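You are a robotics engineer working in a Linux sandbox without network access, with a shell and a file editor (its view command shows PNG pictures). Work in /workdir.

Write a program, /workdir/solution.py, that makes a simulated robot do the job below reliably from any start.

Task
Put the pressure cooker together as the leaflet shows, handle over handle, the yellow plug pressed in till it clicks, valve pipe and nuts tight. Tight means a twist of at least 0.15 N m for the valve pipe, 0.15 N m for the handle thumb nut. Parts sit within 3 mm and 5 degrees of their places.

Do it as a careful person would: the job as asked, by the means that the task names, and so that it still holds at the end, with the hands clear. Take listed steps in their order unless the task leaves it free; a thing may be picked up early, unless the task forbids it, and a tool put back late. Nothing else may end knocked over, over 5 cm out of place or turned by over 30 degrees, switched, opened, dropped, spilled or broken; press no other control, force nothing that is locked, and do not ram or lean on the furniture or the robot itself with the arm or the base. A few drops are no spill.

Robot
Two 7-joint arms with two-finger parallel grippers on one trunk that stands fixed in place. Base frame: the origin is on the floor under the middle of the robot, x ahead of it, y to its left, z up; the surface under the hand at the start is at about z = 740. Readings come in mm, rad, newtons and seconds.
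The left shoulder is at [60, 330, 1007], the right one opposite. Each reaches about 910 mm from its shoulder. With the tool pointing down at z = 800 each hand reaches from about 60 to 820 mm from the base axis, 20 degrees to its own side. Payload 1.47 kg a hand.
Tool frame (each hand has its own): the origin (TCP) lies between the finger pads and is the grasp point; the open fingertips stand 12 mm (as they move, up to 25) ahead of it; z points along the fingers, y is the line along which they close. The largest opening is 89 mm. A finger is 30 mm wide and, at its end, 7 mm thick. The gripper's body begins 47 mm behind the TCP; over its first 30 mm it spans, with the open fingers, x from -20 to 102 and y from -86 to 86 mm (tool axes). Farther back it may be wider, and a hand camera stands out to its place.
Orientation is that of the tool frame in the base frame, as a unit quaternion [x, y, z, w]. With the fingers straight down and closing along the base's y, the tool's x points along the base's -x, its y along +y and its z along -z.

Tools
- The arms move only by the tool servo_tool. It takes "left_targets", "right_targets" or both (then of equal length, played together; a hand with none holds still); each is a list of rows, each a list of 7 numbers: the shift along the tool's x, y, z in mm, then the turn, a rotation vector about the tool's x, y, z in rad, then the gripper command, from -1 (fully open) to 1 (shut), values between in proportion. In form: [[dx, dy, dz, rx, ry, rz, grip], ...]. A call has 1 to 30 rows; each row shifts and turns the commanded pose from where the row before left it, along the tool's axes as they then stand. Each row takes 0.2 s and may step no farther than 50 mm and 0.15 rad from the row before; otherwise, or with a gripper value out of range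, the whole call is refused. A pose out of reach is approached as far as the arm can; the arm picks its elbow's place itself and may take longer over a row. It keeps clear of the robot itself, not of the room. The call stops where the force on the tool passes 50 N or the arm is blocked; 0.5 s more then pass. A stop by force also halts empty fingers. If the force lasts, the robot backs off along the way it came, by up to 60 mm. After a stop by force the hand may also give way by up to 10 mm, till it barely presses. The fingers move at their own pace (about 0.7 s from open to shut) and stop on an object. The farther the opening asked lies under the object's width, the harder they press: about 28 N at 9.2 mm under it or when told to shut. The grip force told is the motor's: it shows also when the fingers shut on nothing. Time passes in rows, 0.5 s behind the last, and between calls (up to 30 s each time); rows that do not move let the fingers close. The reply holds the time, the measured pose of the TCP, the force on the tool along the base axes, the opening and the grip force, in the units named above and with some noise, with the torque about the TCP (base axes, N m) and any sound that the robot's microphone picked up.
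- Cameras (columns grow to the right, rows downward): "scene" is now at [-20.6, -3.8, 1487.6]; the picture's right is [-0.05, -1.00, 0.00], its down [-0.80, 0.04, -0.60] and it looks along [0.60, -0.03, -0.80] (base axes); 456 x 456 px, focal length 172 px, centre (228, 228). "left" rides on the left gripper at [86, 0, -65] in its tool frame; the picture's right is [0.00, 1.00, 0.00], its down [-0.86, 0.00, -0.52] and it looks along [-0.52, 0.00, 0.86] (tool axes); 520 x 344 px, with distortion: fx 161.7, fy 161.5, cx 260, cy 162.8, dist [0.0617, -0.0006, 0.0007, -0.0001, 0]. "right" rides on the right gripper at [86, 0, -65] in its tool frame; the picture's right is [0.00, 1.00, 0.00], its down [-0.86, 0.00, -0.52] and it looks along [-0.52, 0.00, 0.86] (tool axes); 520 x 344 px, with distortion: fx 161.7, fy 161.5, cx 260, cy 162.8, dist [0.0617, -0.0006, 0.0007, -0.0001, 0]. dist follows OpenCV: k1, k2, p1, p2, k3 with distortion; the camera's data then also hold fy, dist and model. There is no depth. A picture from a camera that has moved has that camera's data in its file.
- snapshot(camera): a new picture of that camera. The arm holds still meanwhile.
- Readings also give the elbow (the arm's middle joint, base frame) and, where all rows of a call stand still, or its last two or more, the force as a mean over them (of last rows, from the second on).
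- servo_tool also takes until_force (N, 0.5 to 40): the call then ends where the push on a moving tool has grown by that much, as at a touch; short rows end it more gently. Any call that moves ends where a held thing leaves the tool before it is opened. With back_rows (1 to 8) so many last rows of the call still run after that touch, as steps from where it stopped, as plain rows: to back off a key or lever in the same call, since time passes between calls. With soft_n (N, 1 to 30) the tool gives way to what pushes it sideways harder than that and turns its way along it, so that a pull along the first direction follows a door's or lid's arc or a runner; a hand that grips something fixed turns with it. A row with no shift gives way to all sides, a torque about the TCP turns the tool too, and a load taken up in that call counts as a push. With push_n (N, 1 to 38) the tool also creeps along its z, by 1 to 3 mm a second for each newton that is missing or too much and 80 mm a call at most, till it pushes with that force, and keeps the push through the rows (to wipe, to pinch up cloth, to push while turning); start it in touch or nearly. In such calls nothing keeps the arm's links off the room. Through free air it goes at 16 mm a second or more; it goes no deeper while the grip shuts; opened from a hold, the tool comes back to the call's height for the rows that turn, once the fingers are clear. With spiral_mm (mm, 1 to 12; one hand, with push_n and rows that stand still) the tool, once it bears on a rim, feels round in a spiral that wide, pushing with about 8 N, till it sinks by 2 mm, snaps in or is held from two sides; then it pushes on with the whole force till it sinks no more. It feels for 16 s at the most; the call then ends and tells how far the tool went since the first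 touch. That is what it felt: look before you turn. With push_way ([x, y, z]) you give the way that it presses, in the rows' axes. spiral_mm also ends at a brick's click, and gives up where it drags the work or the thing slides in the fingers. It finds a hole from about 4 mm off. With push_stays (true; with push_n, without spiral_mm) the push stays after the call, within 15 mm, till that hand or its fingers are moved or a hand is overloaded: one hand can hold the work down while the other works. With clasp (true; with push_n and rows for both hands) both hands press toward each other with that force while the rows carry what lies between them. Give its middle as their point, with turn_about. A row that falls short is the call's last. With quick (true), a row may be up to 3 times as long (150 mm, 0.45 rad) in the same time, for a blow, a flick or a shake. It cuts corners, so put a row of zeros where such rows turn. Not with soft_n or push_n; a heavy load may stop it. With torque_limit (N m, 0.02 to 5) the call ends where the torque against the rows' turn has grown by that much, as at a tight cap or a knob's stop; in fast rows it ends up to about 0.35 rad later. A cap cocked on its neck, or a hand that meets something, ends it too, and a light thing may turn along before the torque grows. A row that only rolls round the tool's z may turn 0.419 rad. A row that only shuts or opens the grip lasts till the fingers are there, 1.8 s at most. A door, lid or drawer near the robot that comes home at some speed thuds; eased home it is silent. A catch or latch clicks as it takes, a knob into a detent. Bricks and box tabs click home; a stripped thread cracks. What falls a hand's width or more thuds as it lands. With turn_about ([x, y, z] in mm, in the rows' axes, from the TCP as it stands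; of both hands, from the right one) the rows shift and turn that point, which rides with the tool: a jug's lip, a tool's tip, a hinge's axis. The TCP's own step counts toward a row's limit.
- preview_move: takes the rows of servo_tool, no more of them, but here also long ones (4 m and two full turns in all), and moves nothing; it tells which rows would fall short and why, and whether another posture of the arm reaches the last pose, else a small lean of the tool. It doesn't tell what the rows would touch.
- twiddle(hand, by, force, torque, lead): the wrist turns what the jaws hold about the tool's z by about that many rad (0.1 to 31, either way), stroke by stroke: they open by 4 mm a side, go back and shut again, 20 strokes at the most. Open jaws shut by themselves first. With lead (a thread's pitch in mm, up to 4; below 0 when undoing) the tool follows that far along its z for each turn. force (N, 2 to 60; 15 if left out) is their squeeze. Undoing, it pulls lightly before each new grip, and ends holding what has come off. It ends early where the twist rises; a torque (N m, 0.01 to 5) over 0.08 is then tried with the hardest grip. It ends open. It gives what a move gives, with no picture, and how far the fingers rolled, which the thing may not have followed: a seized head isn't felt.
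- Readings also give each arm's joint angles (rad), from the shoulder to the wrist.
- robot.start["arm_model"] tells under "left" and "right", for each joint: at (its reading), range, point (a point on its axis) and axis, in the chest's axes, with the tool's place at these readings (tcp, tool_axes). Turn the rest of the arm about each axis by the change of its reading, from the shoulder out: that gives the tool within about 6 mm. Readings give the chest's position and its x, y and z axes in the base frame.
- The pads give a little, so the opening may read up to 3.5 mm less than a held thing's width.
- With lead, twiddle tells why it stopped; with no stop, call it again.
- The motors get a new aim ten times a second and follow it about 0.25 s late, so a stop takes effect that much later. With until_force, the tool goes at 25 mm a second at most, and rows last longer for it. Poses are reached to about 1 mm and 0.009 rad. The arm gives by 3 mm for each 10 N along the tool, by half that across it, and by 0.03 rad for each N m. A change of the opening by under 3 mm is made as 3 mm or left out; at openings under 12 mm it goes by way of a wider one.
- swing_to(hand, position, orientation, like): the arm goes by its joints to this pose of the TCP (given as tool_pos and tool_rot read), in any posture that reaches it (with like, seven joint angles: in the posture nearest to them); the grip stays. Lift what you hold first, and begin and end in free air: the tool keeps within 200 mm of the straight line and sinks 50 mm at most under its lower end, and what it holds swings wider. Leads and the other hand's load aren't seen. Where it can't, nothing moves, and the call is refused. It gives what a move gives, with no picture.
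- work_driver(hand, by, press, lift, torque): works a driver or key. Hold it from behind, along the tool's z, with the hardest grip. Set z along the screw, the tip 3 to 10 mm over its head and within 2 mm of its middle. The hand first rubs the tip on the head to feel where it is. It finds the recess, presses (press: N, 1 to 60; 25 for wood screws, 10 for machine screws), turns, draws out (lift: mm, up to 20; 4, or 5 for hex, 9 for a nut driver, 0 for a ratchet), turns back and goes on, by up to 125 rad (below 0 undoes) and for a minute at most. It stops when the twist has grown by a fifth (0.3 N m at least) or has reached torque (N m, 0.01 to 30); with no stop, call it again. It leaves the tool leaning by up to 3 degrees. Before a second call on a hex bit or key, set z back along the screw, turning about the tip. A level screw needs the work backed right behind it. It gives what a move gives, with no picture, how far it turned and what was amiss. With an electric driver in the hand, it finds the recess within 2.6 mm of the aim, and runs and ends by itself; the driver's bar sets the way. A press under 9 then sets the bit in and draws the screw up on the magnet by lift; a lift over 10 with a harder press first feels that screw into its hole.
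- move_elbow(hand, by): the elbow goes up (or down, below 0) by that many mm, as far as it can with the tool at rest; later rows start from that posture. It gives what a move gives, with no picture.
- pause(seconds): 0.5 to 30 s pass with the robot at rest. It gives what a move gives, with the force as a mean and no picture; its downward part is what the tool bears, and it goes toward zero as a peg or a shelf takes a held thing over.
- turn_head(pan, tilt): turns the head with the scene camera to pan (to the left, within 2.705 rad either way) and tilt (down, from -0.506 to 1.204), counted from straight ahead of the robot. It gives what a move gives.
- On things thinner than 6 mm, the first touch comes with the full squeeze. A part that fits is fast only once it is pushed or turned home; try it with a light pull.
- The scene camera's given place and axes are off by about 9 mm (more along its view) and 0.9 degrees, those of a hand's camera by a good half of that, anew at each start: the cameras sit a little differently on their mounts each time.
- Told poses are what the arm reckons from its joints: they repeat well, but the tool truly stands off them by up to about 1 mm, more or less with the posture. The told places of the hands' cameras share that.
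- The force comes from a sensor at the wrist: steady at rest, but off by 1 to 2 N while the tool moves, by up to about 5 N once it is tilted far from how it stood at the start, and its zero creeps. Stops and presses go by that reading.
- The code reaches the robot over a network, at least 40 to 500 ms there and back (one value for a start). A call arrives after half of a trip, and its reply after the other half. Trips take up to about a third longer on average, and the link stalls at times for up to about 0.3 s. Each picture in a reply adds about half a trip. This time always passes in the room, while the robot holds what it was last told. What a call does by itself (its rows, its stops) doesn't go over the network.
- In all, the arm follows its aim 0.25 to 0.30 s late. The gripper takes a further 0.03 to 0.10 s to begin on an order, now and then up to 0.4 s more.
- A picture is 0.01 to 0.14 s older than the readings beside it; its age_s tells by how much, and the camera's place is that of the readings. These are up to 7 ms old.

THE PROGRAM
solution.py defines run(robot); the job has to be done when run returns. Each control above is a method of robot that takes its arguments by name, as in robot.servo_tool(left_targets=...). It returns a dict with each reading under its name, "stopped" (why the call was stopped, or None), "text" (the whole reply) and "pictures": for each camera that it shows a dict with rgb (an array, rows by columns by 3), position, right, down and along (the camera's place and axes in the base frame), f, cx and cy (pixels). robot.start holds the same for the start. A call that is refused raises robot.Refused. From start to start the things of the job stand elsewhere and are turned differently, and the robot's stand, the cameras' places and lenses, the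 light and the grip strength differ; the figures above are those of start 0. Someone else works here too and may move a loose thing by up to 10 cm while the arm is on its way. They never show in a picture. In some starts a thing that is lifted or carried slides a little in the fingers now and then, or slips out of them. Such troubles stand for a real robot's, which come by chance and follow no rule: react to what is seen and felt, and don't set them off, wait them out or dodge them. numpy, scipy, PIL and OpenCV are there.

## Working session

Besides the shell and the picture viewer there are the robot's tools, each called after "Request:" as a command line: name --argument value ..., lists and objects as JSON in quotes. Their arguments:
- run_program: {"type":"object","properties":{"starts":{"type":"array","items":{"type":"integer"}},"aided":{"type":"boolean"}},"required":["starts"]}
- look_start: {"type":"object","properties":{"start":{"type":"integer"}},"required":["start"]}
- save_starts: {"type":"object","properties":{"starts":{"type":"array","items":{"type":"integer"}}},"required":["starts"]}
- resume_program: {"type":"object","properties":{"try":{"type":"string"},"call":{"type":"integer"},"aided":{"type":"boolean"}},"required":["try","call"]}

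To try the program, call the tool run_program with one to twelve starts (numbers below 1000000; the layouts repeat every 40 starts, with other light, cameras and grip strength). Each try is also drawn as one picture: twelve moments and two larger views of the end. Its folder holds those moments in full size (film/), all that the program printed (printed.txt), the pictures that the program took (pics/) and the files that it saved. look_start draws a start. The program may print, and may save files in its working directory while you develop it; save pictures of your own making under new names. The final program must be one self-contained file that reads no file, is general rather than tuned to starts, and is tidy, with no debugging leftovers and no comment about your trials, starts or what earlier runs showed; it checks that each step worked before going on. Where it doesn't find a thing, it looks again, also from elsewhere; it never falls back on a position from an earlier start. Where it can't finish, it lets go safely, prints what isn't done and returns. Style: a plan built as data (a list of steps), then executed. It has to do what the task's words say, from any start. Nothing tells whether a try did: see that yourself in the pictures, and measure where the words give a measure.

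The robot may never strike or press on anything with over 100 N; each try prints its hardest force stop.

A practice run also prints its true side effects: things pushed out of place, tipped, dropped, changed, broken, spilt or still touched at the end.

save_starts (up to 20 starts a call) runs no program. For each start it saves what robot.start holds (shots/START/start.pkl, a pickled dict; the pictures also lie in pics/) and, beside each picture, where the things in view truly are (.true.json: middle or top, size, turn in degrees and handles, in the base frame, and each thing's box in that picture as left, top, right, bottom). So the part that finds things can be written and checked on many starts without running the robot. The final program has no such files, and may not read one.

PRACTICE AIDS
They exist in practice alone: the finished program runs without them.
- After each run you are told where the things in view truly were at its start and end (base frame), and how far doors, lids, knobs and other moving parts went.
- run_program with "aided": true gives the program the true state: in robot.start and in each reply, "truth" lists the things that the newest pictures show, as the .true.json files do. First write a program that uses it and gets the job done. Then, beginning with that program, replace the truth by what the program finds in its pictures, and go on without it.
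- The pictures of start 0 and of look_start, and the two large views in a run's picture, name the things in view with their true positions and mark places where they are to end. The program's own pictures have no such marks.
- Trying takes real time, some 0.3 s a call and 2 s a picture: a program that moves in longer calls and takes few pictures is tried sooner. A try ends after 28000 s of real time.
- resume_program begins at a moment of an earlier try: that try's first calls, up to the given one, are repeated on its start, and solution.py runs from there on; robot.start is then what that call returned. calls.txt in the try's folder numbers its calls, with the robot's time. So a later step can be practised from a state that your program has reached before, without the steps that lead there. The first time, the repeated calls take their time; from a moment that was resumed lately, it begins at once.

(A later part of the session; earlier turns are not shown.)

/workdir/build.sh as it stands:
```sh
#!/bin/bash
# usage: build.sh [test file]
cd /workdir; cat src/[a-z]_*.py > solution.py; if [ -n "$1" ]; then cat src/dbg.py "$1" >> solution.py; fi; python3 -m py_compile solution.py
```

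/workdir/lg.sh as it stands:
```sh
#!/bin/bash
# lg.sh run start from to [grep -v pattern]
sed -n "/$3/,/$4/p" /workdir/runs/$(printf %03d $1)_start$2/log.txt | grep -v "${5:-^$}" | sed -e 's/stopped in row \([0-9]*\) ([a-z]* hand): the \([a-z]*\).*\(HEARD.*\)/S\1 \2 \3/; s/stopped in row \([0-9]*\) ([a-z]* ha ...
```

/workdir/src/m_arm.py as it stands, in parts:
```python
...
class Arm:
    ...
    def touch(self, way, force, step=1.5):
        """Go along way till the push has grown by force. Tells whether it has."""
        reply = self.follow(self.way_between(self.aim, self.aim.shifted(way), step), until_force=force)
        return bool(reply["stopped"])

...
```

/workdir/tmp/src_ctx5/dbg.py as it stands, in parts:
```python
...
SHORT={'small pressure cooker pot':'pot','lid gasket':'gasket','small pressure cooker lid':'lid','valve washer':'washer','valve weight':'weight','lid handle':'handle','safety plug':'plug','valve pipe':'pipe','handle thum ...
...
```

Request:
run_program --starts '[7,11,12,17,21,1,4,6,9,10,15,16]' --aided true

```text
start 7: the program ran to its end; ended at 1238 s after 644 calls; force stops 0; side effects: none; picture: runs/037_start7/film.png
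truly, at the start (base frame, mm): small pressure cooker pot middle [674.0, -9.0, 805.0], turned -15.0 degrees; lid gasket middle [715.0, -335.0, 756.0], turned -90.0 degrees; small pressure cooker lid middle [694.0, 282.0, 767.0], turned 179.0 degrees; valve washer middle [740.0, -300.0, 753.0], turned -90.0 degrees; valve weight middle [675.0, -335.0, 757.0], turned -90.0 degrees; lid handle middle [542.0, 284.0, 753.0], turned -91.0 degrees; safety plug middle [561.0, -358.0, 752.0], turned -177.0 degrees; valve pipe middle [825.0, -194.0, 751.0], turned -154.0 degrees; handle thumb nut middle [534.0, -183.0, 748.0], turned 26.0 degrees; handle thumb nut middle [560.0, -395.0, 752.0], turned -90.0 degrees; brown tray middle [667.0, 283.0, 746.0], turned -91.0 degrees
truly, at the end (base frame, mm): small pressure cooker pot middle [524.0, 46.0, 805.0], turned 115.0 degrees; small pressure cooker lid middle [542.0, 6.0, 876.0], turned 115.0 degrees; valve weight middle [552.0, -15.0, 919.0], turned -94.0 degrees; lid handle middle [484.0, 128.0, 879.0], turned 115.0 degrees; beige tray middle [665.0, -335.0, 746.0], turned -90.0 degrees; brown tray middle [667.0, 283.0, 746.0], turned -91.0 degrees
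The pressure cooker is put together.

start 11: the program ran to its end; ended at 1205 s after 690 calls; force stops 0; side effects: none; picture: runs/037_start11/film.png
truly, at the start (base frame, mm): small pressure cooker pot middle [639.0, 62.0, 805.0], turned -29.0 degrees; lid gasket middle [665.0, -285.0, 756.0], turned -90.0 degrees; small pressure cooker lid middle [648.0, 377.0, 767.0], turned -179.0 degrees; valve washer middle [690.0, -250.0, 753.0], turned -90.0 degrees; valve weight middle [625.0, -285.0, 757.0], turned -90.0 degrees; lid handle middle [497.0, 375.0, 753.0], turned -89.0 degrees; safety plug middle [534.0, -311.0, 752.0], turned -123.0 degrees; valve pipe middle [829.0, -345.0, 751.0], turned 37.0 degrees; handle thumb nut middle [464.0, -335.0, 752.0], turned -132.0 degrees; handle thumb nut middle [501.0, -247.0, 752.0], turned -101.0 degrees
truly, at the end (base frame, mm): small pressure cooker pot middle [503.0, 43.0, 805.0], turned 116.0 degrees; small pressure cooker lid middle [524.0, -2.0, 876.0], turned 116.0 degrees; valve weight middle [534.0, -23.0, 919.0], turned -94.0 degrees; lid handle middle [465.0, 120.0, 879.0], turned 116.0 degrees; handle thumb nut middle [475.0, 100.0, 890.0], turned 90.0 degrees; handle thumb nut middle [494.0, 62.0, 890.0], turned 19.0 degrees; brown tray middle [622.0, 376.0, 746.0], turned -89.0 degrees; beige tray middle [615.0, -285.0, 746.0], turned -90.0 degrees; yellow t-shirt middle [712.0, -551.0, 762.0], its own corners (two of the hem, then the upper outer ends) [[661.0, -574.0, 743.0], [716.0, -545.0, 742.0], [744.0, -612.0, 741.0], [668.0, -436.0, 741.0]], the middle of its top edge [757.0, -515.0, 742.0], 22% lying open
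The pressure cooker is put together.

start 12: the program ran to its end; ended at 532 s after 307 calls; force stops 1, the hardest at 50 N; side effects: none; picture: runs/037_start12/film.png
truly, at the start (base frame, mm): small pressure cooker pot middle [669.0, 40.0, 805.0], turned 177.0 degrees; lid gasket middle [660.0, -249.0, 756.0], turned -93.0 degrees; small pressure cooker lid middle [679.0, 408.0, 767.0], turned 27.0 degrees; valve washer middle [686.0, -216.0, 753.0], turned -93.0 degrees; valve weight middle [620.0, -248.0, 757.0], turned -93.0 degrees; lid handle middle [478.0, 387.0, 753.0], turned -89.0 degrees; safety plug middle [535.0, -314.0, 752.0], turned 82.0 degrees; valve pipe middle [678.0, -285.0, 759.0], turned -93.0 degrees; handle thumb nut middle [469.0, -163.0, 752.0], turned 51.0 degrees; handle thumb nut middle [491.0, -259.0, 752.0], turned -19.0 degrees; beige tray middle [610.0, -247.0, 746.0], turned -93.0 degrees
truly, at the end (base frame, mm): small pressure cooker pot middle [508.0, 40.0, 805.0], turned 121.0 degrees; small pressure cooker lid middle [532.0, -1.0, 877.0], turned 122.0 degrees; valve washer middle [704.0, -200.0, 745.0], turned -126.0 degrees; valve weight middle [615.0, -246.0, 757.0], turned -92.0 degrees; lid handle middle [478.0, 387.0, 753.0], turned -89.0 degrees; valve pipe middle [675.0, -284.0, 759.0], turned -94.0 degrees; handle thumb nut middle [463.0, -158.0, 752.0], turned 51.0 degrees; handle thumb nut middle [484.0, -250.0, 752.0], turned -21.0 degrees; brown tray middle [603.0, 390.0, 746.0], turned -89.0 degrees; beige tray middle [608.0, -245.0, 746.0], turned -94.0 degrees; yellow t-shirt middle [712.0, -501.0, 762.0], its own corners (two of the hem, then the upper outer ends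) [[661.0, -524.0, 743.0], [716.0, -495.0, 742.0], [744.0, -562.0, 741.0], [668.0, -386.0, 741.0]], the middle of its top edge [757.0, -465.0, 742.0], 22% lying open
put the washer on: the fingers missed the washer
put the washer on: the fingers missed the washer
put the washer on: the fingers missed the washer
put the washer on: the fingers missed the washer
put the washer on: the fingers missed the washer
put the washer on: the fingers missed the washer
Not done: put the washer on; screw the valve pipe tight; turn the lid back over the pot's handle; put the weight on; put the lid handle on; screw the inner thumb nut tight; screw the outer thumb nut tight; square handle over handle

start 17: the program ran to its end; ended at 693 s after 461 calls; force stops 0; side effects: none; picture: runs/037_start17/film.png
truly, at the start (base frame, mm): small pressure cooker pot middle [643.0, -123.0, 805.0], turned -2.0 degrees; lid gasket middle [665.0, -385.0, 756.0], turned -90.0 degrees; small pressure cooker lid middle [664.0, 250.0, 767.0], turned 163.0 degrees; valve washer middle [690.0, -350.0, 753.0], turned -90.0 degrees; valve weight middle [505.0, -390.0, 757.0], turned 145.0 degrees; lid handle middle [518.0, 294.0, 753.0], turned -107.0 degrees; safety plug middle [512.0, -481.0, 752.0], turned -45.0 degrees; valve pipe middle [685.0, -420.0, 759.0], turned -90.0 degrees; handle thumb nut middle [478.0, -336.0, 752.0], turned -171.0 degrees; handle thumb nut middle [510.0, -445.0, 752.0], turned -90.0 degrees; beige tray middle [615.0, -385.0, 746.0], turned -90.0 degrees
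truly, at the end (base frame, mm): small pressure cooker pot middle [504.0, 44.0, 805.0], turned 101.0 degrees; small pressure cooker lid middle [529.0, 3.0, 880.0], turned 119.0 degrees; valve weight middle [503.0, -385.0, 757.0], turned 144.0 degrees; lid handle middle [518.0, 294.0, 753.0], turned -107.0 degrees; valve pipe middle [543.0, -17.0, 910.0], turned 31.0 degrees; handle thumb nut middle [477.0, -330.0, 752.0], turned -172.0 degrees; handle thumb nut middle [507.0, -440.0, 752.0], turned -91.0 degrees; beige tray middle [613.0, -382.0, 746.0], turned -91.0 degrees; brown tray middle [638.0, 258.0, 746.0], turned -107.0 degrees
stand the pot within reach: the pot is no longer where it was seen
set the plug in its socket: the fingers missed the plug
screw the valve pipe tight: the valve pipe is not down on its seat
screw the valve pipe tight: the lid is no longer where it was seen
screw the valve pipe tight: the lid is no longer where it was seen
screw the valve pipe tight: the lid is no longer where it was seen
screw the valve pipe tight: the lid is no longer where it was seen
screw the valve pipe tight: the lid is no longer where it was seen
Not done: screw the valve pipe tight; turn the lid back over the pot's handle; put the weight on; put the lid handle on; screw the inner thumb nut tight; screw the outer thumb nut tight; square handle over handle

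start 21: the program ran to its end; ended at 1157 s after 738 calls; force stops 0; side effects: none; picture: runs/037_start21/film.png
truly, at the start (base frame, mm): small pressure cooker pot middle [711.0, -51.0, 805.0], turned -7.0 degrees; lid gasket middle [665.0, -385.0, 756.0], turned -90.0 degrees; small pressure cooker lid middle [642.0, 221.0, 767.0], turned -178.0 degrees; valve washer middle [690.0, -350.0, 753.0], turned -90.0 degrees; valve weight middle [625.0, -385.0, 757.0], turned -90.0 degrees; lid handle middle [490.0, 216.0, 753.0], turned -88.0 degrees; safety plug middle [526.0, -467.0, 752.0], turned -77.0 degrees; valve pipe middle [685.0, -420.0, 759.0], turned -90.0 degrees; handle thumb nut middle [510.0, -208.0, 748.0], turned 70.0 degrees; handle thumb nut middle [491.0, -420.0, 752.0], turned -96.0 degrees; beige tray middle [615.0, -385.0, 746.0], turned -90.0 degrees
truly, at the end (base frame, mm): small pressure cooker pot middle [507.0, -17.0, 805.0], turned 121.0 degrees; small pressure cooker lid middle [531.0, -60.0, 876.0], turned 121.0 degrees; valve washer middle [543.0, -79.0, 890.0], turned -88.0 degrees; valve weight middle [543.0, -79.0, 919.0], turned -89.0 degrees; lid handle middle [461.0, 57.0, 879.0], turned 120.0 degrees; valve pipe middle [543.0, -79.0, 907.0], turned 33.0 degrees; beige tray middle [615.0, -385.0, 746.0], turned -90.0 degrees; brown tray middle [615.0, 220.0, 746.0], turned -88.0 degrees
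put the weight on: the right arm did not get through: stopped in row 3 (right hand): the held thing left the tool; the commanded pose is now the measured one
put the weight on: the right arm did not get through: stopped in row 4 (right hand): the held thing left the tool; the commanded pose is now the measured one
The pressure cooker is put together.

start 1: the program ran to its end; ended at 519 s after 319 calls; force stops 0; side effects: none; picture: runs/037_start1/film.png
truly, at the start (base frame, mm): small pressure cooker pot middle [727.0, -32.0, 805.0], turned -91.0 degrees; lid gasket middle [660.0, -343.0, 756.0], turned -89.0 degrees; small pressure cooker lid middle [657.0, 342.0, 767.0], turned -177.0 degrees; valve washer middle [685.0, -308.0, 753.0], turned -89.0 degrees; valve weight middle [620.0, -344.0, 757.0], turned -89.0 degrees; lid handle middle [505.0, 334.0, 753.0], turned -87.0 degrees; safety plug middle [498.0, -317.0, 752.0], turned 70.0 degrees; valve pipe middle [681.0, -378.0, 759.0], turned -89.0 degrees; handle thumb nut middle [482.0, -182.0, 748.0], turned -134.0 degrees; handle thumb nut middle [530.0, -443.0, 752.0], turned -147.0 degrees
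truly, at the end (base frame, mm): small pressure cooker pot middle [505.0, 48.0, 805.0], turned 98.0 degrees; small pressure cooker lid middle [529.0, 7.0, 880.0], turned 120.0 degrees; valve weight middle [621.0, -344.0, 757.0], turned -89.0 degrees; lid handle middle [505.0, 334.0, 753.0], turned -87.0 degrees; safety plug middle [566.0, -57.0, 886.0], turned -137.0 degrees; valve pipe middle [543.0, -13.0, 910.0], turned 45.0 degrees; handle thumb nut middle [482.0, -182.0, 748.0], turned -134.0 degrees; handle thumb nut middle [531.0, -443.0, 752.0], turned -147.0 degrees; beige tray middle [611.0, -344.0, 746.0], turned -89.0 degrees; brown tray middle [630.0, 341.0, 746.0], turned -87.0 degrees; yellow t-shirt middle [711.0, -601.0, 762.0], its own corners (two of the hem, then the upper outer ends) [[661.0, -624.0, 743.0], [716.0, -595.0, 742.0], [744.0, -662.0, 741.0], [668.0, -486.0, 741.0]], the middle of its top edge [757.0, -565.0, 742.0], 22% lying open
screw the valve pipe tight: the valve pipe is not down on its seat
screw the valve pipe tight: the lid is no longer where it was seen
screw the valve pipe tight: the lid is no longer where it was seen
screw the valve pipe tight: the lid is no longer where it was seen
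screw the valve pipe tight: the lid is no longer where it was seen
screw the valve pipe tight: the lid is no longer where it was seen
Not done: screw the valve pipe tight; turn the lid back over the pot's handle; put the weight on; put the lid handle on; screw the inner thumb nut tight; screw the outer thumb nut tight; square handle over handle

start 4: the program ran to its end; ended at 1157 s after 667 calls; force stops 0; side effects: none; picture: runs/037_start4/film.png
truly, at the start (base frame, mm): small pressure cooker pot middle [711.0, 38.0, 805.0], turned -83.0 degrees; lid gasket middle [715.0, -285.0, 756.0], turned -90.0 degrees; small pressure cooker lid middle [713.0, 413.0, 767.0], turned -163.0 degrees; valve washer middle [740.0, -250.0, 753.0], turned -90.0 degrees; valve weight middle [594.0, -250.0, 757.0], turned 93.0 degrees; lid handle middle [568.0, 368.0, 753.0], turned -73.0 degrees; safety plug middle [547.0, -292.0, 752.0], turned -101.0 degrees; valve pipe middle [735.0, -320.0, 759.0], turned -90.0 degrees; handle thumb nut middle [521.0, -184.0, 752.0], turned 171.0 degrees; handle thumb nut middle [571.0, -382.0, 752.0], turned 124.0 degrees
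truly, at the end (base frame, mm): small pressure cooker pot middle [534.0, 45.0, 805.0], turned 117.0 degrees; small pressure cooker lid middle [556.0, 0.0, 876.0], turned 117.0 degrees; valve weight middle [566.0, -20.0, 919.0], turned 91.0 degrees; lid handle middle [495.0, 122.0, 879.0], turned 116.0 degrees; handle thumb nut middle [504.0, 101.0, 890.0], turned -116.0 degrees; handle thumb nut middle [524.0, 63.0, 890.0], turned -110.0 degrees; brown tray middle [687.0, 406.0, 746.0], turned -73.0 degrees; beige tray middle [666.0, -284.0, 746.0], turned -90.0 degrees
stand the pot within reach: the pot is no longer where it was seen
The pressure cooker is put together.

start 6: the program ran to its end; ended at 1106 s after 664 calls; force stops 0; side effects: none; picture: runs/037_start6/film.png
truly, at the start (base frame, mm): small pressure cooker pot middle [676.0, -27.0, 805.0], turned -83.0 degrees; lid gasket middle [715.0, -335.0, 756.0], turned -90.0 degrees; small pressure cooker lid middle [691.0, 300.0, 767.0], turned 180.0 degrees; valve washer middle [740.0, -300.0, 753.0], turned -90.0 degrees; valve weight middle [578.0, -308.0, 757.0], turned -154.0 degrees; lid handle middle [540.0, 299.0, 753.0], turned -90.0 degrees; safety plug middle [595.0, -395.0, 752.0], turned -168.0 degrees; valve pipe middle [735.0, -370.0, 759.0], turned -90.0 degrees; handle thumb nut middle [552.0, -252.0, 752.0], turned -78.0 degrees; handle thumb nut middle [559.0, -357.0, 752.0], turned 22.0 degrees
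truly, at the end (base frame, mm): small pressure cooker pot middle [527.0, 43.0, 805.0], turned 117.0 degrees; small pressure cooker lid middle [548.0, -1.0, 876.0], turned 117.0 degrees; valve washer middle [559.0, -21.0, 890.0], turned -94.0 degrees; valve weight middle [558.0, -21.0, 919.0], turned -159.0 degrees; lid handle middle [487.0, 120.0, 879.0], turned 117.0 degrees; handle thumb nut middle [497.0, 100.0, 890.0], turned 132.0 degrees; beige tray middle [665.0, -335.0, 746.0], turned -90.0 degrees; brown tray middle [665.0, 300.0, 746.0], turned -90.0 degrees
The pressure cooker is put together.

start 9: the program ran to its end; ended at 1165 s after 722 calls; force stops 0; side effects: none; picture: runs/037_start9/film.png
truly, at the start (base frame, mm): small pressure cooker pot middle [656.0, -22.0, 805.0], turned 168.0 degrees; lid gasket middle [665.0, -285.0, 756.0], turned -90.0 degrees; small pressure cooker lid middle [645.0, 349.0, 767.0], turned 177.0 degrees; valve washer middle [690.0, -250.0, 753.0], turned -90.0 degrees; valve weight middle [625.0, -285.0, 757.0], turned -90.0 degrees; lid handle middle [494.0, 356.0, 753.0], turned -93.0 degrees; safety plug middle [505.0, -386.0, 752.0], turned -10.0 degrees; valve pipe middle [685.0, -320.0, 759.0], turned -90.0 degrees; handle thumb nut middle [533.0, -230.0, 752.0], turned 93.0 degrees; handle thumb nut middle [535.0, -338.0, 752.0], turned -109.0 degrees
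truly, at the end (base frame, mm): small pressure cooker pot middle [498.0, 38.0, 805.0], turned 123.0 degrees; small pressure cooker lid middle [523.0, -4.0, 876.0], turned 123.0 degrees; valve weight middle [535.0, -23.0, 919.0], turned -89.0 degrees; lid handle middle [449.0, 111.0, 879.0], turned 121.0 degrees; brown tray middle [618.0, 350.0, 746.0], turned -93.0 degrees; beige tray middle [615.0, -285.0, 746.0], turned -90.0 degrees; yellow t-shirt middle [712.0, -550.0, 762.0], its own corners (two of the hem, then the upper outer ends) [[661.0, -573.0, 743.0], [716.0, -544.0, 742.0], [744.0, -612.0, 741.0], [668.0, -435.0, 741.0]], the middle of its top edge [757.0, -515.0, 742.0], 22% lying open
The pressure cooker is put together.

start 10: the program ran to its end; ended at 1250 s after 694 calls; force stops 0; side effects: none; picture: runs/037_start10/film.png
truly, at the start (base frame, mm): small pressure cooker pot middle [670.0, 45.0, 805.0], turned -166.0 degrees; lid gasket middle [715.0, -285.0, 756.0], turned -90.0 degrees; small pressure cooker lid middle [708.0, 354.0, 767.0], turned 176.0 degrees; valve washer middle [740.0, -250.0, 753.0], turned -90.0 degrees; valve weight middle [675.0, -285.0, 757.0], turned -90.0 degrees; lid handle middle [556.0, 365.0, 753.0], turned -94.0 degrees; safety plug middle [581.0, -279.0, 752.0], turned -146.0 degrees; valve pipe middle [735.0, -320.0, 759.0], turned -90.0 degrees; handle thumb nut middle [561.0, -126.0, 748.0], turned -12.0 degrees; handle thumb nut middle [595.0, -382.0, 752.0], turned 173.0 degrees; beige tray middle [665.0, -285.0, 746.0], turned -90.0 degrees
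truly, at the end (base frame, mm): small pressure cooker pot middle [526.0, 99.0, 805.0], turned 120.0 degrees; small pressure cooker lid middle [550.0, 56.0, 876.0], turned 121.0 degrees; valve washer middle [562.0, 36.0, 890.0], turned -87.0 degrees; valve weight middle [562.0, 36.0, 919.0], turned -89.0 degrees; lid handle middle [482.0, 173.0, 879.0], turned 119.0 degrees; valve pipe middle [562.0, 36.0, 907.0], turned 56.0 degrees; handle thumb nut middle [492.0, 153.0, 890.0], turned 146.0 degrees; handle thumb nut middle [514.0, 116.0, 890.0], turned -108.0 degrees; brown tray middle [681.0, 356.0, 746.0], turned -94.0 degrees; beige tray middle [668.0, -285.0, 746.0], turned -90.0 degrees
put the lid handle on: the left arm did not get through: stopped in row 4 (left hand): the held thing left the tool; the commanded pose is now the measured one
The pressure cooker is put together.

start 15: the program ran to its end; ended at 1097 s after 680 calls; force stops 0; side effects: none; picture: runs/037_start15/film.png
truly, at the start (base frame, mm): small pressure cooker pot middle [655.0, 89.0, 805.0], turned -89.0 degrees; lid gasket middle [665.0, -235.0, 756.0], turned -90.0 degrees; small pressure cooker lid middle [663.0, 407.0, 767.0], turned 179.0 degrees; valve washer middle [690.0, -200.0, 753.0], turned -90.0 degrees; valve weight middle [625.0, -235.0, 757.0], turned -90.0 degrees; lid handle middle [511.0, 409.0, 753.0], turned -91.0 degrees; safety plug middle [524.0, -201.0, 752.0], turned -162.0 degrees; valve pipe middle [685.0, -270.0, 759.0], turned -90.0 degrees; handle thumb nut middle [513.0, -81.0, 748.0], turned -175.0 degrees; handle thumb nut middle [503.0, -240.0, 752.0], turned 135.0 degrees; yellow t-shirt middle [712.0, -501.0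, 762.0], its own corners (two of the hem, then the upper outer ends) [[661.0, -524.0, 743.0], [716.0, -495.0, 742.0], [744.0, -562.0, 741.0], [668.0, -386.0, 741.0]], the middle of its top edge [757.0, -465.0, 742.0], 22% lying open
truly, at the end (base frame, mm): small pressure cooker pot middle [486.0, 136.0, 805.0], turned 133.0 degrees; small pressure cooker lid middle [517.0, 102.0, 876.0], turned 133.0 degrees; valve weight middle [532.0, 85.0, 919.0], turned -96.0 degrees; lid handle middle [425.0, 202.0, 879.0], turned 133.0 degrees; brown tray middle [636.0, 407.0, 746.0], turned -91.0 degrees; yellow t-shirt middle [712.0, -501.0, 762.0], its own corners (two of the hem, then the upper outer ends) [[661.0, -524.0, 743.0], [716.0, -495.0, 742.0], [744.0, -562.0, 741.0], [668.0, -386.0, 741.0]], the middle of its top edge [757.0, -465.0, 742.0], 22% lying open; beige tray middle [615.0, -235.0, 746.0], turned -90.0 degrees
The pressure cooker is put together.

start 16: the program ran to its end; ended at 1155 s after 706 calls; force stops 0; side effects: none; picture: runs/037_start16/film.png
truly, at the start (base frame, mm): small pressure cooker pot middle [700.0, 29.0, 805.0], turned -155.0 degrees; lid gasket middle [715.0, -285.0, 756.0], turned -90.0 degrees; small pressure cooker lid middle [687.0, 373.0, 767.0], turned 174.0 degrees; valve weight middle [675.0, -285.0, 757.0], turned -90.0 degrees; lid handle middle [536.0, 389.0, 753.0], turned -96.0 degrees; safety plug middle [568.0, -265.0, 752.0], turned 128.0 degrees; valve pipe middle [735.0, -320.0, 759.0], turned -90.0 degrees; handle thumb nut middle [541.0, -186.0, 752.0], turned 22.0 degrees; handle thumb nut middle [583.0, -340.0, 752.0], turned -69.0 degrees
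truly, at the end (base frame, mm): small pressure cooker pot middle [523.0, 44.0, 805.0], turned 117.0 degrees; small pressure cooker lid middle [543.0, 0.0, 876.0], turned 118.0 degrees; valve washer middle [554.0, -20.0, 890.0], turned -95.0 degrees; valve weight middle [554.0, -20.0, 919.0], turned -94.0 degrees; lid handle middle [481.0, 121.0, 879.0], turned 116.0 degrees; brown tray middle [660.0, 376.0, 746.0], turned -96.0 degrees; beige tray middle [665.0, -285.0, 746.0], turned -90.0 degrees
The pressure cooker is put together.
```

```bash
cd /workdir && W=150 ./lg.sh 37 1 "> tighten" "!!!!!" "coverage\|spot_turn" | head -60
```

```text
 406.8 > tighten seat valve pipe (125,5,0.35)
 406.8 > sight right seat valve pipe
 410.5 look #49 right [483.4,-53.2,970.8] y31.0 t180 w 30.8 | lid[529,2,877]y121t0 washer[542,-17,890]y-90t0 pipe[541,-17,907]y54t0
 410.5 fit [541.3,-17.3,853.3] y121.1 t0 share 0.77
 410.5 fit [541.2,-17.3,853.3] y121.1 t0 share 0.61
 410.5 < sight [541.2,-17.3,891.9] y121.1 t0
 414.0 > hold_handles 125 5 0.35
 415.2 . left  [ 400.9 450.4 1018.9] F [-0.5 -0.7 -0.3] Tz 0.02 w 88.8 
 422.8 . left {uf: 6} [472.2 97. 880.1] F [-0.5 -0.3 0.3] Tz 0.05 w 88.8 
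 424.2 . left  [472.3 97.3 880. ] F [-1.1 0.2 1.8] Tz 0.06 w 26.0 
 425.2 . right  [541.5 -17.5 919.6] F [ 0.4 -0.2 -0.1] Tz 0.01 w 30.8 
 430.5 . right  [541.3 -17.2 920. ] F [1. 0.3 0.1] Tz 0.0 w 21.6 
 431.4 . right  [541.1 -17. 920. ] F [ 0.1 -0.2 0. ] Tz 0.08 w 21.6 
 432.2 . right  [541.1 -17. 920. ] F [ 0.1 0.1 -0.2] Tz 0.18 w 21.6 
 433.1 . right  [541.2 -17.2 920. ] F [ 0.2 -0.2 -0.1] Tz 0.18 w 21.6 
 433.9 . right  [541. -17. 920.2] F [ 0.3 -0.3 0. ] Tz 0.24 w 21.6 
 435.0 . right  [540.9 -17. 920. ] F [0.3 0. 0. ] Tz 0.01 w 30.8 
 436.3 . left  [472.3 97.5 880. ] F [-0.3 -0.2 0. ] Tz 0.03 w 60.0 
 442.4 . right  [541.5 -17.3 954.7] F [ 0.5 0.3 -0.4] Tz 0.0 w 30.8 
 442.4 < tighten True
 442.4 > sight right seat valve pipe
 445.7 look #50 right [484.1,-52.9,969.1] y31.1 t180 w 30.8 | lid[529,4,881]y121t6 plug[568,-58,886]y-136t6 pipe[544,-15,910]y46t6
 445.7 fit [541.9,-15.5,853.3] y121.6 t0 share 0.63
 445.7 fit [542.2,-15.4,853.3] y121.6 t0 share 0.73
 445.7 < sight [542.2,-15.4,891.9] y121.6 t0
 445.7 > feel_top [542.2,-15.4,891.9] y121.6 t0 valve pipe
 447.4 . right  [484.3 -52.7 969.2] F [ 0.5 -0.2 0. ] Tz 0.01 w 0.0 
 453.1 . right {uf: 4} [542.9 -15.1 949.8] F [ 0.5 -0.2 0.5] Tz 0.01 w 0.0 S10 force
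 453.1 < feel_top 4.10
 454.4 . right  [542.9 -15.1 949.7] F [ 0.3 -0.3 -0.3] Tz 0.01 w 40.0 
 455.4 !!!!! screw the valve pipe tight Trouble(the valve pipe is not down on its seat)
```

```bash
cd /workdir && W=150 ./lg.sh 37 17 "> tighten" "> feel_top" "coverage\|spot_turn" | head -36; W=150 ./lg.sh 37 12 "===== put the washer" "!!!!!" "coverage\|spot_turn" | head -42
```

```text
 531.9 > tighten seat valve pipe (125,5,0.35)
 531.9 > sight right seat valve pipe
 535.5 look #56 right [484.1,-53.5,970.6] y30.2 t180 w 30.7 | lid[530,0,877]y121t0 washer[542,-20,890]y-113t0 pipe[542,-20,907]y42t0
 535.5 fit [540.8,-20.5,853.3] y120.3 t0 share 0.61
 535.5 fit [541.2,-20.4,853.3] y120.3 t0 share 0.54
 535.5 < sight [541.2,-20.4,891.9] y120.3 t0
 538.9 > hold_handles 125 5 0.35
 540.3 . left  [ 402.7 450.9 1018.7] F [-0.2 0.2 -0.2] Tz 0.0 w 88.8 
 548.0 . left {uf: 6} [473.2 94.8 882.7] F [-0.5 0.3 -0.3] Tz 0.02 w 88.8 
 549.5 . left  [473.2 95. 882.7] F [-1. 0.6 0.2] Tz 0.1 w 25.9 
 550.3 . right  [541.6 -20.1 921.3] F [-0.4 -0.4 -0.1] Tz 0.0 w 30.7 
 555.5 . right  [541.4 -20.9 919.4] F [-0.3 0. -0.5] Tz -0.01 w 22.9 
 556.5 . right  [541.4 -20.8 919.6] F [ 0.4 0.4 -0.7] Tz 0.17 w 22.9 
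 557.3 . right  [541.3 -20.6 919.6] F [ 0.5 0.3 -0.3] Tz 0.12 w 22.6 
 558.1 . right  [541.5 -20.7 919.7] F [ 0.7 0.6 -0.4] Tz 0.09 w 22.6 
 559.0 . right  [541.5 -20.5 919.9] F [0.5 0.7 0.1] Tz 0.11 w 22.6 
 559.8 . right  [541.4 -20.4 919.9] F [ 1.4 0.6 -0.2] Tz 0.11 w 22.6 
 560.7 . right  [541.4 -20.4 919.8] F [ 1.4 0.8 -0.3] Tz 0.13 w 21.8 
 561.9 . right  [541.2 -20.5 919.7] F [-0.7 -0.4 -0.4] Tz -0.01 w 31.1 
 568.8 . right  [541.2 -20.4 920.5] F [ 0.5 -0.2 -0.5] Tz 0.0 w 22.6 
 569.7 . right  [541.2 -20.3 920.5] F [ 0.7 0.1 -0.6] Tz 0.26 w 22.6 
 570.7 . right  [541.3 -20.9 920.1] F [-0.8 -0.5 -0.7] Tz -0.01 w 31.1 
 572.0 . left  [472.9 94.4 882.8] F [-0.5 -1.6 0.6] Tz -0.07 w 59.9 
 578.8 . right  [541.6 -20.7 954.7] F [-0.7 -0.9 -0.9] Tz -0.01 w 31.1 
 578.8 < tighten True
 578.8 > sight right seat valve pipe
 581.9 look #57 right [482.7,-55.0,969.2] y30.3 t180 w 31.1 | lid[529,2,880]y120t5 plug[566,-62,887]y-161t5 pipe[543,-18,910]y32t5
 581.9 fit [540.8,-18.5,853.3] y120.2 t0 share 0.45
 581.9 fit [540.9,-18.4,853.3] y120.2 t0 share 0.70
 581.9 < sight [540.9,-18.4,891.9] y120.2 t0
 581.9 > feel_top [540.9,-18.4,891.9] y120.2 t0 valve pipe
 356.0 ===== put the washer on
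 356.0 > bears seat washer
 356.0 < bears False
 356.0 > sight right seat washer
 357.5 look #39 right [484.3,-57.5,969.2] y31.3 t180 w 40.0 | lid[532,-1,877]y122t0
 357.5 fit [543.4,-21.5,853.3] y121.9 t0 share 0.74
 357.5 fit [543.7,-21.5,853.3] y121.9 t0 share 0.85
 357.5 < sight [543.7,-21.5,888.9] y121.9 t0
 357.5 > find washer
 362.4 look #40 right [619.2,-217.3,823.1] y-0.2 t180 w 40.0 | washer[687,-215,753]y-93t0 weight[620,-248,757]y-93t0 pipe[679,-285,759]y-93t0
 362.4 small valve pipe[677.3,-286.9,758.6]t0 washer[685.6,-216.5,753.5]t0
 362.4 fit [685.6,-216.6,752.0] y0.0 t0 share 0.96
 362.4 < find washer [685.6,-216.6,752.0] y0.0 t0
 362.4 > take right washer [685.6,-216.6,752.0] y0.0 t0 ([685.6,-216.6,776.4] y45.0 t180,37.80,21.80)
 365.1 . right  [ 618.9 -217.5 823.4] F [ 0.2 -0.4 0.5] Tz 0.0 w 36.9 
 369.8 look #41 right [684.9,-217.0,808.3] y44.9 t180 w 36.9 | washer[687,-215,753]y-93t0 weight[620,-248,757]y-93t0 pipe[679,-285,759]y-93t0
 372.7 . right {uf: 5} [ 685.5 -216.9 779.5] F [-0.1 -0.4 -0.1] Tz 0.0 w 36.9 
 375.2 . right {uf: 4} [ 685.3 -216.9 776.6] F [ 0.3 -0.5 0.4] Tz 0.01 w 36.9 
 376.7 . right  [ 685.3 -216.7 777.2] F [-0.2 -0.6 1.8] Tz 0.01 w 0.0 
 376.7 ! take Trouble(the fingers missed the washer)
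 376.7 !!!!! put the washer on Trouble(the fingers missed the washer)
 379.9 ===== put the washer on
 379.9 > bears seat washer
 379.9 < bears False
 379.9 > sight right seat washer
 382.5 look #42 right [486.1,-59.1,968.5] y32.0 t180 w 12.0 | lid[532,-1,877]y122t0 plug[570,-63,884]y-160t0
 382.5 fit [543.4,-21.1,853.3] y121.9 t0 share 0.75
 382.5 fit [543.5,-21.1,853.3] y121.9 t0 share 0.85
 382.5 < sight [543.5,-21.1,888.9] y121.9 t0
 382.5 > find washer
 387.1 look #43 right [618.2,-217.6,821.9] y0.2 t180 w 12.0 | washer[685,-213,753]y-93t0 weight[620,-247,757]y-93t0 pipe[679,-285,759]y-93t0
 387.1 small valve pipe[677.5,-286.7,758.6]t0 washer[683.6,-213.9,753.5]t0
 387.1 fit [683.5,-213.7,752.0] y0.0 t0 share 1.00
 387.1 < find washer [683.5,-213.7,752.0] y0.0 t0
 387.1 > take right washer [683.5,-213.7,752.0] y0.0 t0 ([683.5,-213.7,776.4] y60.0 t180,37.80,21.80)
 389.5 . right  [ 618. -217.4 822.1] F [ 0.2 -0.3 0.4] Tz 0.01 w 38.0 
 394.6 look #44 right [683.3,-214.1,807.3] y60.0 t180 w 38.0 | washer[685,-213,753]y-93t0 weight[620,-247,757]y-93t0 pipe[679,-285,759]y-93t0
 397.6 . right {uf: 5} [ 683.9 -214.3 779.5] F [ 0.1 -0.5 -0.2] Tz 0.0 w 38.0 
 404.7 . right {uf: 4} [ 683.6 -212.9 775.9] F [ 0.4 -0.1 0.4] Tz 0.01 w 38.0 
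 406.3 . right  [ 683.2 -213.3 777.1] F [-0.5 0. 2.5] Tz 0.01 w 0.0 
 406.3 ! take Trouble(the fingers missed the washer)
 406.3 !!!!! put the washer on Trouble(the fingers missed the washer)
```

```bash
cd /workdir && awk '$2>420 && $2<446' runs/037_start1/calls.txt | tr '\n' ';'; cat > tmp/t3.py <<'E'

def run(robot):
    r=robot.snapshot(camera='scene')
    p=robot.pause(seconds=0.5)
    for t in r['truth']:
        if t['name'] in SHORT and t['centre'][2]>790: print(SHORT[t['name']],t['centre'],t['yaw'],t['tilt'])
    print(p['left_force'],p['left_wrist_torque'],p['left_gripper_width'],p['right_force'],p['right_wrist_torque'],p['right_gripper_width'])
E
./build.sh tmp/t3.py
```

```text
254 422.8 s servo_tool;255 424.2 s servo_tool;256 425.2 s servo_tool;257 426.3 s pause;258 427.5 s pause;259 428.6 s pause;260 429.4 s servo_tool;261 430.5 s servo_tool;262 431.4 s servo_tool;263 432.2 s servo_tool;264 433.1 s servo_tool;265 433.9 s servo_tool;266 435.0 s servo_tool;267 436.3 s servo_tool;268 437.5 s servo_tool;269 441.6 s servo_tool;270 442.4 s servo_tool;271 445.7 s servo_tool;272 445.8 s snapshot;
```

Request:
resume_program --try "037_start1" --call 265 --aided true

```text
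start 1: the program ran to its end; ended at 435 s after 2 calls; force stops 0; side effects: cooker lid is still touched; cooker pipe is still touched; picture: runs/038_start1/film.png
truly, at the start (base frame, mm): small pressure cooker pot middle [727.0, -32.0, 805.0], turned -91.0 degrees; lid gasket middle [660.0, -343.0, 756.0], turned -89.0 degrees; small pressure cooker lid middle [657.0, 342.0, 767.0], turned -177.0 degrees; valve washer middle [685.0, -308.0, 753.0], turned -89.0 degrees; valve weight middle [620.0, -344.0, 757.0], turned -89.0 degrees; lid handle middle [505.0, 334.0, 753.0], turned -87.0 degrees; safety plug middle [498.0, -317.0, 752.0], turned 70.0 degrees; valve pipe middle [681.0, -378.0, 759.0], turned -89.0 degrees; handle thumb nut middle [482.0, -182.0, 748.0], turned -134.0 degrees; handle thumb nut middle [530.0, -443.0, 752.0], turned -147.0 degrees
truly, at the end (base frame, mm): small pressure cooker pot middle [506.0, 41.0, 805.0], turned 121.0 degrees; lid gasket middle [543.0, -18.0, 861.0], turned -89.0 degrees; small pressure cooker lid middle [529.0, 3.0, 877.0], turned 121.0 degrees; valve washer middle [541.0, -17.0, 890.0], turned -90.0 degrees; valve weight middle [621.0, -344.0, 757.0], turned -89.0 degrees; lid handle middle [505.0, 334.0, 753.0], turned -87.0 degrees; safety plug middle [567.0, -60.0, 884.0], turned -137.0 degrees; valve pipe middle [541.0, -17.0, 907.0], turned 45.0 degrees; handle thumb nut middle [482.0, -182.0, 748.0], turned -134.0 degrees; handle thumb nut middle [531.0, -443.0, 752.0], turned -147.0 degrees; brown tray middle [630.0, 341.0, 746.0], turned -87.0 degrees; beige tray middle [611.0, -344.0, 746.0], turned -89.0 degrees
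pot [506.0, 41.0, 805.0] 121.0 0
gasket [543.0, -18.0, 861.0] -89.0 0
lid [529.0, 3.0, 877.0] 121.0 0
washer [541.0, -17.0, 890.0] -90.0 0
plug [567.0, -60.0, 884.0] -137.0 0
pipe [541.0, -17.0, 907.0] 45.0 0
[-0.3, -0.2, -0.2] [-0.07, -0.16, -0.07] 26.0 [-0.7, -0.1, 0.7] [0.08, 0.11, 0.09] 21.6
```

Request:
resume_program --try "037_start1" --call 268 --aided true

```text
start 1: the program ran to its end; ended at 439 s after 2 calls; force stops 0; side effects: none; picture: runs/039_start1/film.png
truly, at the start (base frame, mm): small pressure cooker pot middle [727.0, -32.0, 805.0], turned -91.0 degrees; lid gasket middle [660.0, -343.0, 756.0], turned -89.0 degrees; small pressure cooker lid middle [657.0, 342.0, 767.0], turned -177.0 degrees; valve washer middle [685.0, -308.0, 753.0], turned -89.0 degrees; valve weight middle [620.0, -344.0, 757.0], turned -89.0 degrees; lid handle middle [505.0, 334.0, 753.0], turned -87.0 degrees; safety plug middle [498.0, -317.0, 752.0], turned 70.0 degrees; valve pipe middle [681.0, -378.0, 759.0], turned -89.0 degrees; handle thumb nut middle [482.0, -182.0, 748.0], turned -134.0 degrees; handle thumb nut middle [530.0, -443.0, 752.0], turned -147.0 degrees
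truly, at the end (base frame, mm): small pressure cooker pot middle [505.0, 48.0, 805.0], turned 98.0 degrees; small pressure cooker lid middle [529.0, 4.0, 881.0], turned 121.0 degrees; valve washer middle [543.0, -15.0, 894.0], turned -90.0 degrees; valve weight middle [621.0, -344.0, 757.0], turned -89.0 degrees; lid handle middle [505.0, 334.0, 753.0], turned -87.0 degrees; safety plug middle [568.0, -58.0, 886.0], turned -136.0 degrees; valve pipe middle [544.0, -15.0, 910.0], turned 46.0 degrees; handle thumb nut middle [482.0, -182.0, 748.0], turned -134.0 degrees; handle thumb nut middle [531.0, -443.0, 752.0], turned -147.0 degrees; brown tray middle [630.0, 341.0, 746.0], turned -87.0 degrees; beige tray middle [611.0, -344.0, 746.0], turned -89.0 degrees
pot [505.0, 48.0, 805.0] 98.0 0
lid [529.0, 4.0, 881.0] 121.0 6
washer [543.0, -15.0, 894.0] -90.0 6
plug [568.0, -58.0, 886.0] -136.0 6
pipe [544.0, -15.0, 910.0] 46.0 6
[-0.3, -0.1, -0.1] [0.01, -0.06, 0.03] 60.0 [0.2, 0.0, 0.0] [-0.01, 0.02, 0.01] 30.8
```

Request:
resume_program --try "037_start1" --call 266 --aided true

```text
start 1: the program ran to its end; ended at 436 s after 2 calls; force stops 0; side effects: cooker lid is still touched; picture: runs/040_start1/film.png
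truly, at the start (base frame, mm): small pressure cooker pot middle [727.0, -32.0, 805.0], turned -91.0 degrees; lid gasket middle [660.0, -343.0, 756.0], turned -89.0 degrees; small pressure cooker lid middle [657.0, 342.0, 767.0], turned -177.0 degrees; valve washer middle [685.0, -308.0, 753.0], turned -89.0 degrees; valve weight middle [620.0, -344.0, 757.0], turned -89.0 degrees; lid handle middle [505.0, 334.0, 753.0], turned -87.0 degrees; safety plug middle [498.0, -317.0, 752.0], turned 70.0 degrees; valve pipe middle [681.0, -378.0, 759.0], turned -89.0 degrees; handle thumb nut middle [482.0, -182.0, 748.0], turned -134.0 degrees; handle thumb nut middle [530.0, -443.0, 752.0], turned -147.0 degrees
truly, at the end (base frame, mm): small pressure cooker pot middle [505.0, 48.0, 805.0], turned 98.0 degrees; small pressure cooker lid middle [530.0, 4.0, 882.0], turned 121.0 degrees; valve washer middle [543.0, -15.0, 895.0], turned -90.0 degrees; valve weight middle [621.0, -344.0, 757.0], turned -89.0 degrees; lid handle middle [505.0, 334.0, 753.0], turned -87.0 degrees; safety plug middle [568.0, -58.0, 887.0], turned -136.0 degrees; valve pipe middle [545.0, -15.0, 911.0], turned 46.0 degrees; handle thumb nut middle [482.0, -182.0, 748.0], turned -134.0 degrees; handle thumb nut middle [531.0, -443.0, 752.0], turned -147.0 degrees; brown tray middle [630.0, 341.0, 746.0], turned -87.0 degrees; beige tray middle [611.0, -344.0, 746.0], turned -89.0 degrees
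pot [505.0, 48.0, 805.0] 98.0 0
lid [530.0, 4.0, 882.0] 121.0 7
washer [543.0, -15.0, 895.0] -90.0 7
plug [568.0, -58.0, 887.0] -136.0 7
pipe [545.0, -14.0, 911.0] 46.0 7
[-0.7, 0.1, -2.3] [0.33, 0.08, 0.01] 25.5 [0.3, 0.1, 0.0] [-0.01, 0.04, 0.0] 30.8
```

Request:
resume_program --try "037_start1" --call 267 --aided true

```text
start 1: the program ran to its end; ended at 438 s after 2 calls; force stops 0; side effects: none; picture: runs/041_start1/film.png
truly, at the start (base frame, mm): small pressure cooker pot middle [727.0, -32.0, 805.0], turned -91.0 degrees; lid gasket middle [660.0, -343.0, 756.0], turned -89.0 degrees; small pressure cooker lid middle [657.0, 342.0, 767.0], turned -177.0 degrees; valve washer middle [685.0, -308.0, 753.0], turned -89.0 degrees; valve weight middle [620.0, -344.0, 757.0], turned -89.0 degrees; lid handle middle [505.0, 334.0, 753.0], turned -87.0 degrees; safety plug middle [498.0, -317.0, 752.0], turned 70.0 degrees; valve pipe middle [681.0, -378.0, 759.0], turned -89.0 degrees; handle thumb nut middle [482.0, -182.0, 748.0], turned -134.0 degrees; handle thumb nut middle [530.0, -443.0, 752.0], turned -147.0 degrees
truly, at the end (base frame, mm): small pressure cooker pot middle [505.0, 48.0, 805.0], turned 98.0 degrees; small pressure cooker lid middle [529.0, 4.0, 881.0], turned 121.0 degrees; valve washer middle [543.0, -15.0, 894.0], turned -90.0 degrees; valve weight middle [621.0, -344.0, 757.0], turned -89.0 degrees; lid handle middle [505.0, 334.0, 753.0], turned -87.0 degrees; safety plug middle [568.0, -58.0, 886.0], turned -136.0 degrees; valve pipe middle [544.0, -15.0, 910.0], turned 46.0 degrees; handle thumb nut middle [482.0, -182.0, 748.0], turned -134.0 degrees; handle thumb nut middle [531.0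, -443.0, 752.0], turned -147.0 degrees; brown tray middle [630.0, 341.0, 746.0], turned -87.0 degrees; beige tray middle [611.0, -344.0, 746.0], turned -89.0 degrees
pot [505.0, 48.0, 805.0] 98.0 0
lid [529.0, 4.0, 881.0] 121.0 6
washer [543.0, -15.0, 894.0] -90.0 6
plug [568.0, -58.0, 886.0] -136.0 6
pipe [544.0, -15.0, 910.0] 46.0 6
[-0.4, -0.2, -0.1] [0.02, -0.07, 0.04] 60.0 [0.3, 0.1, 0.1] [-0.01, 0.05, 0.01] 30.8
```

```bash
cd /workdir && sed -n '/406.3  !!!!!/,$p' runs/037_start12/log.txt | grep "> take\|right {.*w [0-9]\|look.*w 3[0-9]" | sed -e 's/stopped in row \([0-9]*\) ([a-z]* hand): the \([a-z]*\).*/S\1 \2/; s/  */ /g; s/, /,/g; s/{}//; s/until_force/uf/' | cut -c1-150 | head -40; grep -h "> take right washer" runs/03[357]_start*/log.txt | sed 's/.*) *$/&/; s/.*\] y\([-0-9.]*\) t180.*/\1/' | sort -n | uniq -c | tr '\n' ' '
```

```text
 407.6 . right  [ 684.3 -213.7 778. ] F [ 0.6 -0.4 3.3] Tz 0.0 w 11.7 
 416.8 > take right washer [680.8,-212.8,752.0] y0.0 t0 ([680.8,-212.8,776.4] y-75.0 t180,37.80,21.80)
 419.4 . right  [ 616.5 -214.5 822.4] F [ 0.6 -0.4 -0.1] Tz 0.02 w 38.0 
 424.9 look #47 right [680.3,-212.9,807.2] y-75.0 t180 w 38.0 | washer[682,-212,753]y-98t0 weight[620,-247,757]y-93t0 pipe[679,-285,759]y-93t0
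 427.8 . right {'uf': 5} [ 681. -213.2 778.9] F [ 0.2 -0.3 0.3] Tz 0.01 w 38.0 
 434.8 . right {'uf': 4} [ 680.9 -211.9 777. ] F [ 0.2 -0.5 0.2] Tz 0.01 w 38.0 
 436.4 . right  [ 680.9 -212.2 776.7] F [ 0.2 -0.3 0.3] Tz 0.0 w 0.0 
 437.7 . right  [ 680.9 -212.4 776.6] F [0.2 0. 0.4] Tz 0.01 w 12.0 
 454.4 > take right washer [709.7,-208.1,744.0] y0.0 t0 ([709.7,-208.1,768.4] y45.0 t180,37.80,21.80)
 457.1 . right  [ 643.2 -209.1 814.3] F [ 0.4 -0.2 0. ] Tz 0.01 w 38.0 
 461.6 look #51 right [709.5,-208.3,800.7] y45.0 t180 w 38.0 | washer[711,-207,745]y-125t0 weight[620,-247,757]y-93t0 pipe[679,-285,759]y-93t0
 464.6 . right {'uf': 5} [ 709.5 -208.3 771.4] F [ 0.3 -0.4 0.2] Tz 0.01 w 38.0 
 467.0 . right {'uf': 4} [ 709.6 -208.4 768.7] F [ 0.3 -0.3 0.1] Tz 0.01 w 38.0 
 468.4 . right  [ 710.8 -207.9 770.3] F [ 0.5 -0.9 2. ] Tz 0.0 w 17.9 S1 force
 469.7 . right  [ 710.4 -207.8 769.1] F [ 0.4 -0.3 -0.1] Tz 0.0 w 29.9 
 479.4 > take right washer [704.8,-206.2,744.0] y0.0 t0 ([704.8,-206.2,768.4] y30.0 t180,37.80,21.80)
 481.9 . right  [ 642.9 -209. 814.6] F [ 0.4 -0.4 0.3] Tz 0.01 w 38.0 
 486.2 look #54 right [705.9,-205.3,802.8] y29.7 t180 w 38.0 | washer[706,-205,745]y-116t0 weight[630,-271,757]y-79t0 pipe[692,-295,759]y-85t0
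 489.2 . right {'uf': 5} [ 705.7 -205.7 771.8] F [ 0.3 -0.3 0.3] Tz 0.02 w 38.0 
 491.7 . right {'uf': 4} [ 704.6 -205.9 768.6] F [ 0.5 -0.2 0.2] Tz 0.0 w 38.0 
 493.2 . right  [ 705.1 -205.2 770.7] F [1.3 1. 2.7] Tz -0.16 w 7.5 
 494.5 . right  [ 704.7 -207.2 770.3] F [ 0.7 -0.8 3. ] Tz 0.0 w 20.0 
 505.3 > take right washer [704.4,-203.8,744.0] y0.0 t0 ([704.4,-203.8,768.4] y30.0 t180,37.80,21.80)
 508.7 . right  [ 636.8 -207.7 813.5] F [ 0.4 -0.3 0.3] Tz 0.0 w 38.0 
 513.0 look #57 right [703.4,-204.2,799.4] y29.9 t180 w 38.0 | washer[706,-203,745]y-127t0 weight[616,-247,757]y-92t0 pipe[676,-286,759]y-94t0
 516.0 . right {'uf': 5} [ 703.7 -204.1 770.2] F [ 0.4 -0.5 0.5] Tz 0.0 w 38.0 
 523.1 . right {'uf': 4} [ 704.6 -202.9 769.2] F [ 0.7 -0.1 -0.1] Tz 0.01 w 38.0 
 524.6 . right  [ 705. -203. 771.5] F [-0.8 -0.9 3.3] Tz 0.09 w 6.5 
 526.0 . right  [ 704. -203.1 770.3] F [ 0. -0.6 2.4] Tz 0.02 w 17.9 
      1 -75.0      26 -0.0       2 30.0       2 45.0       1 60.0 
```

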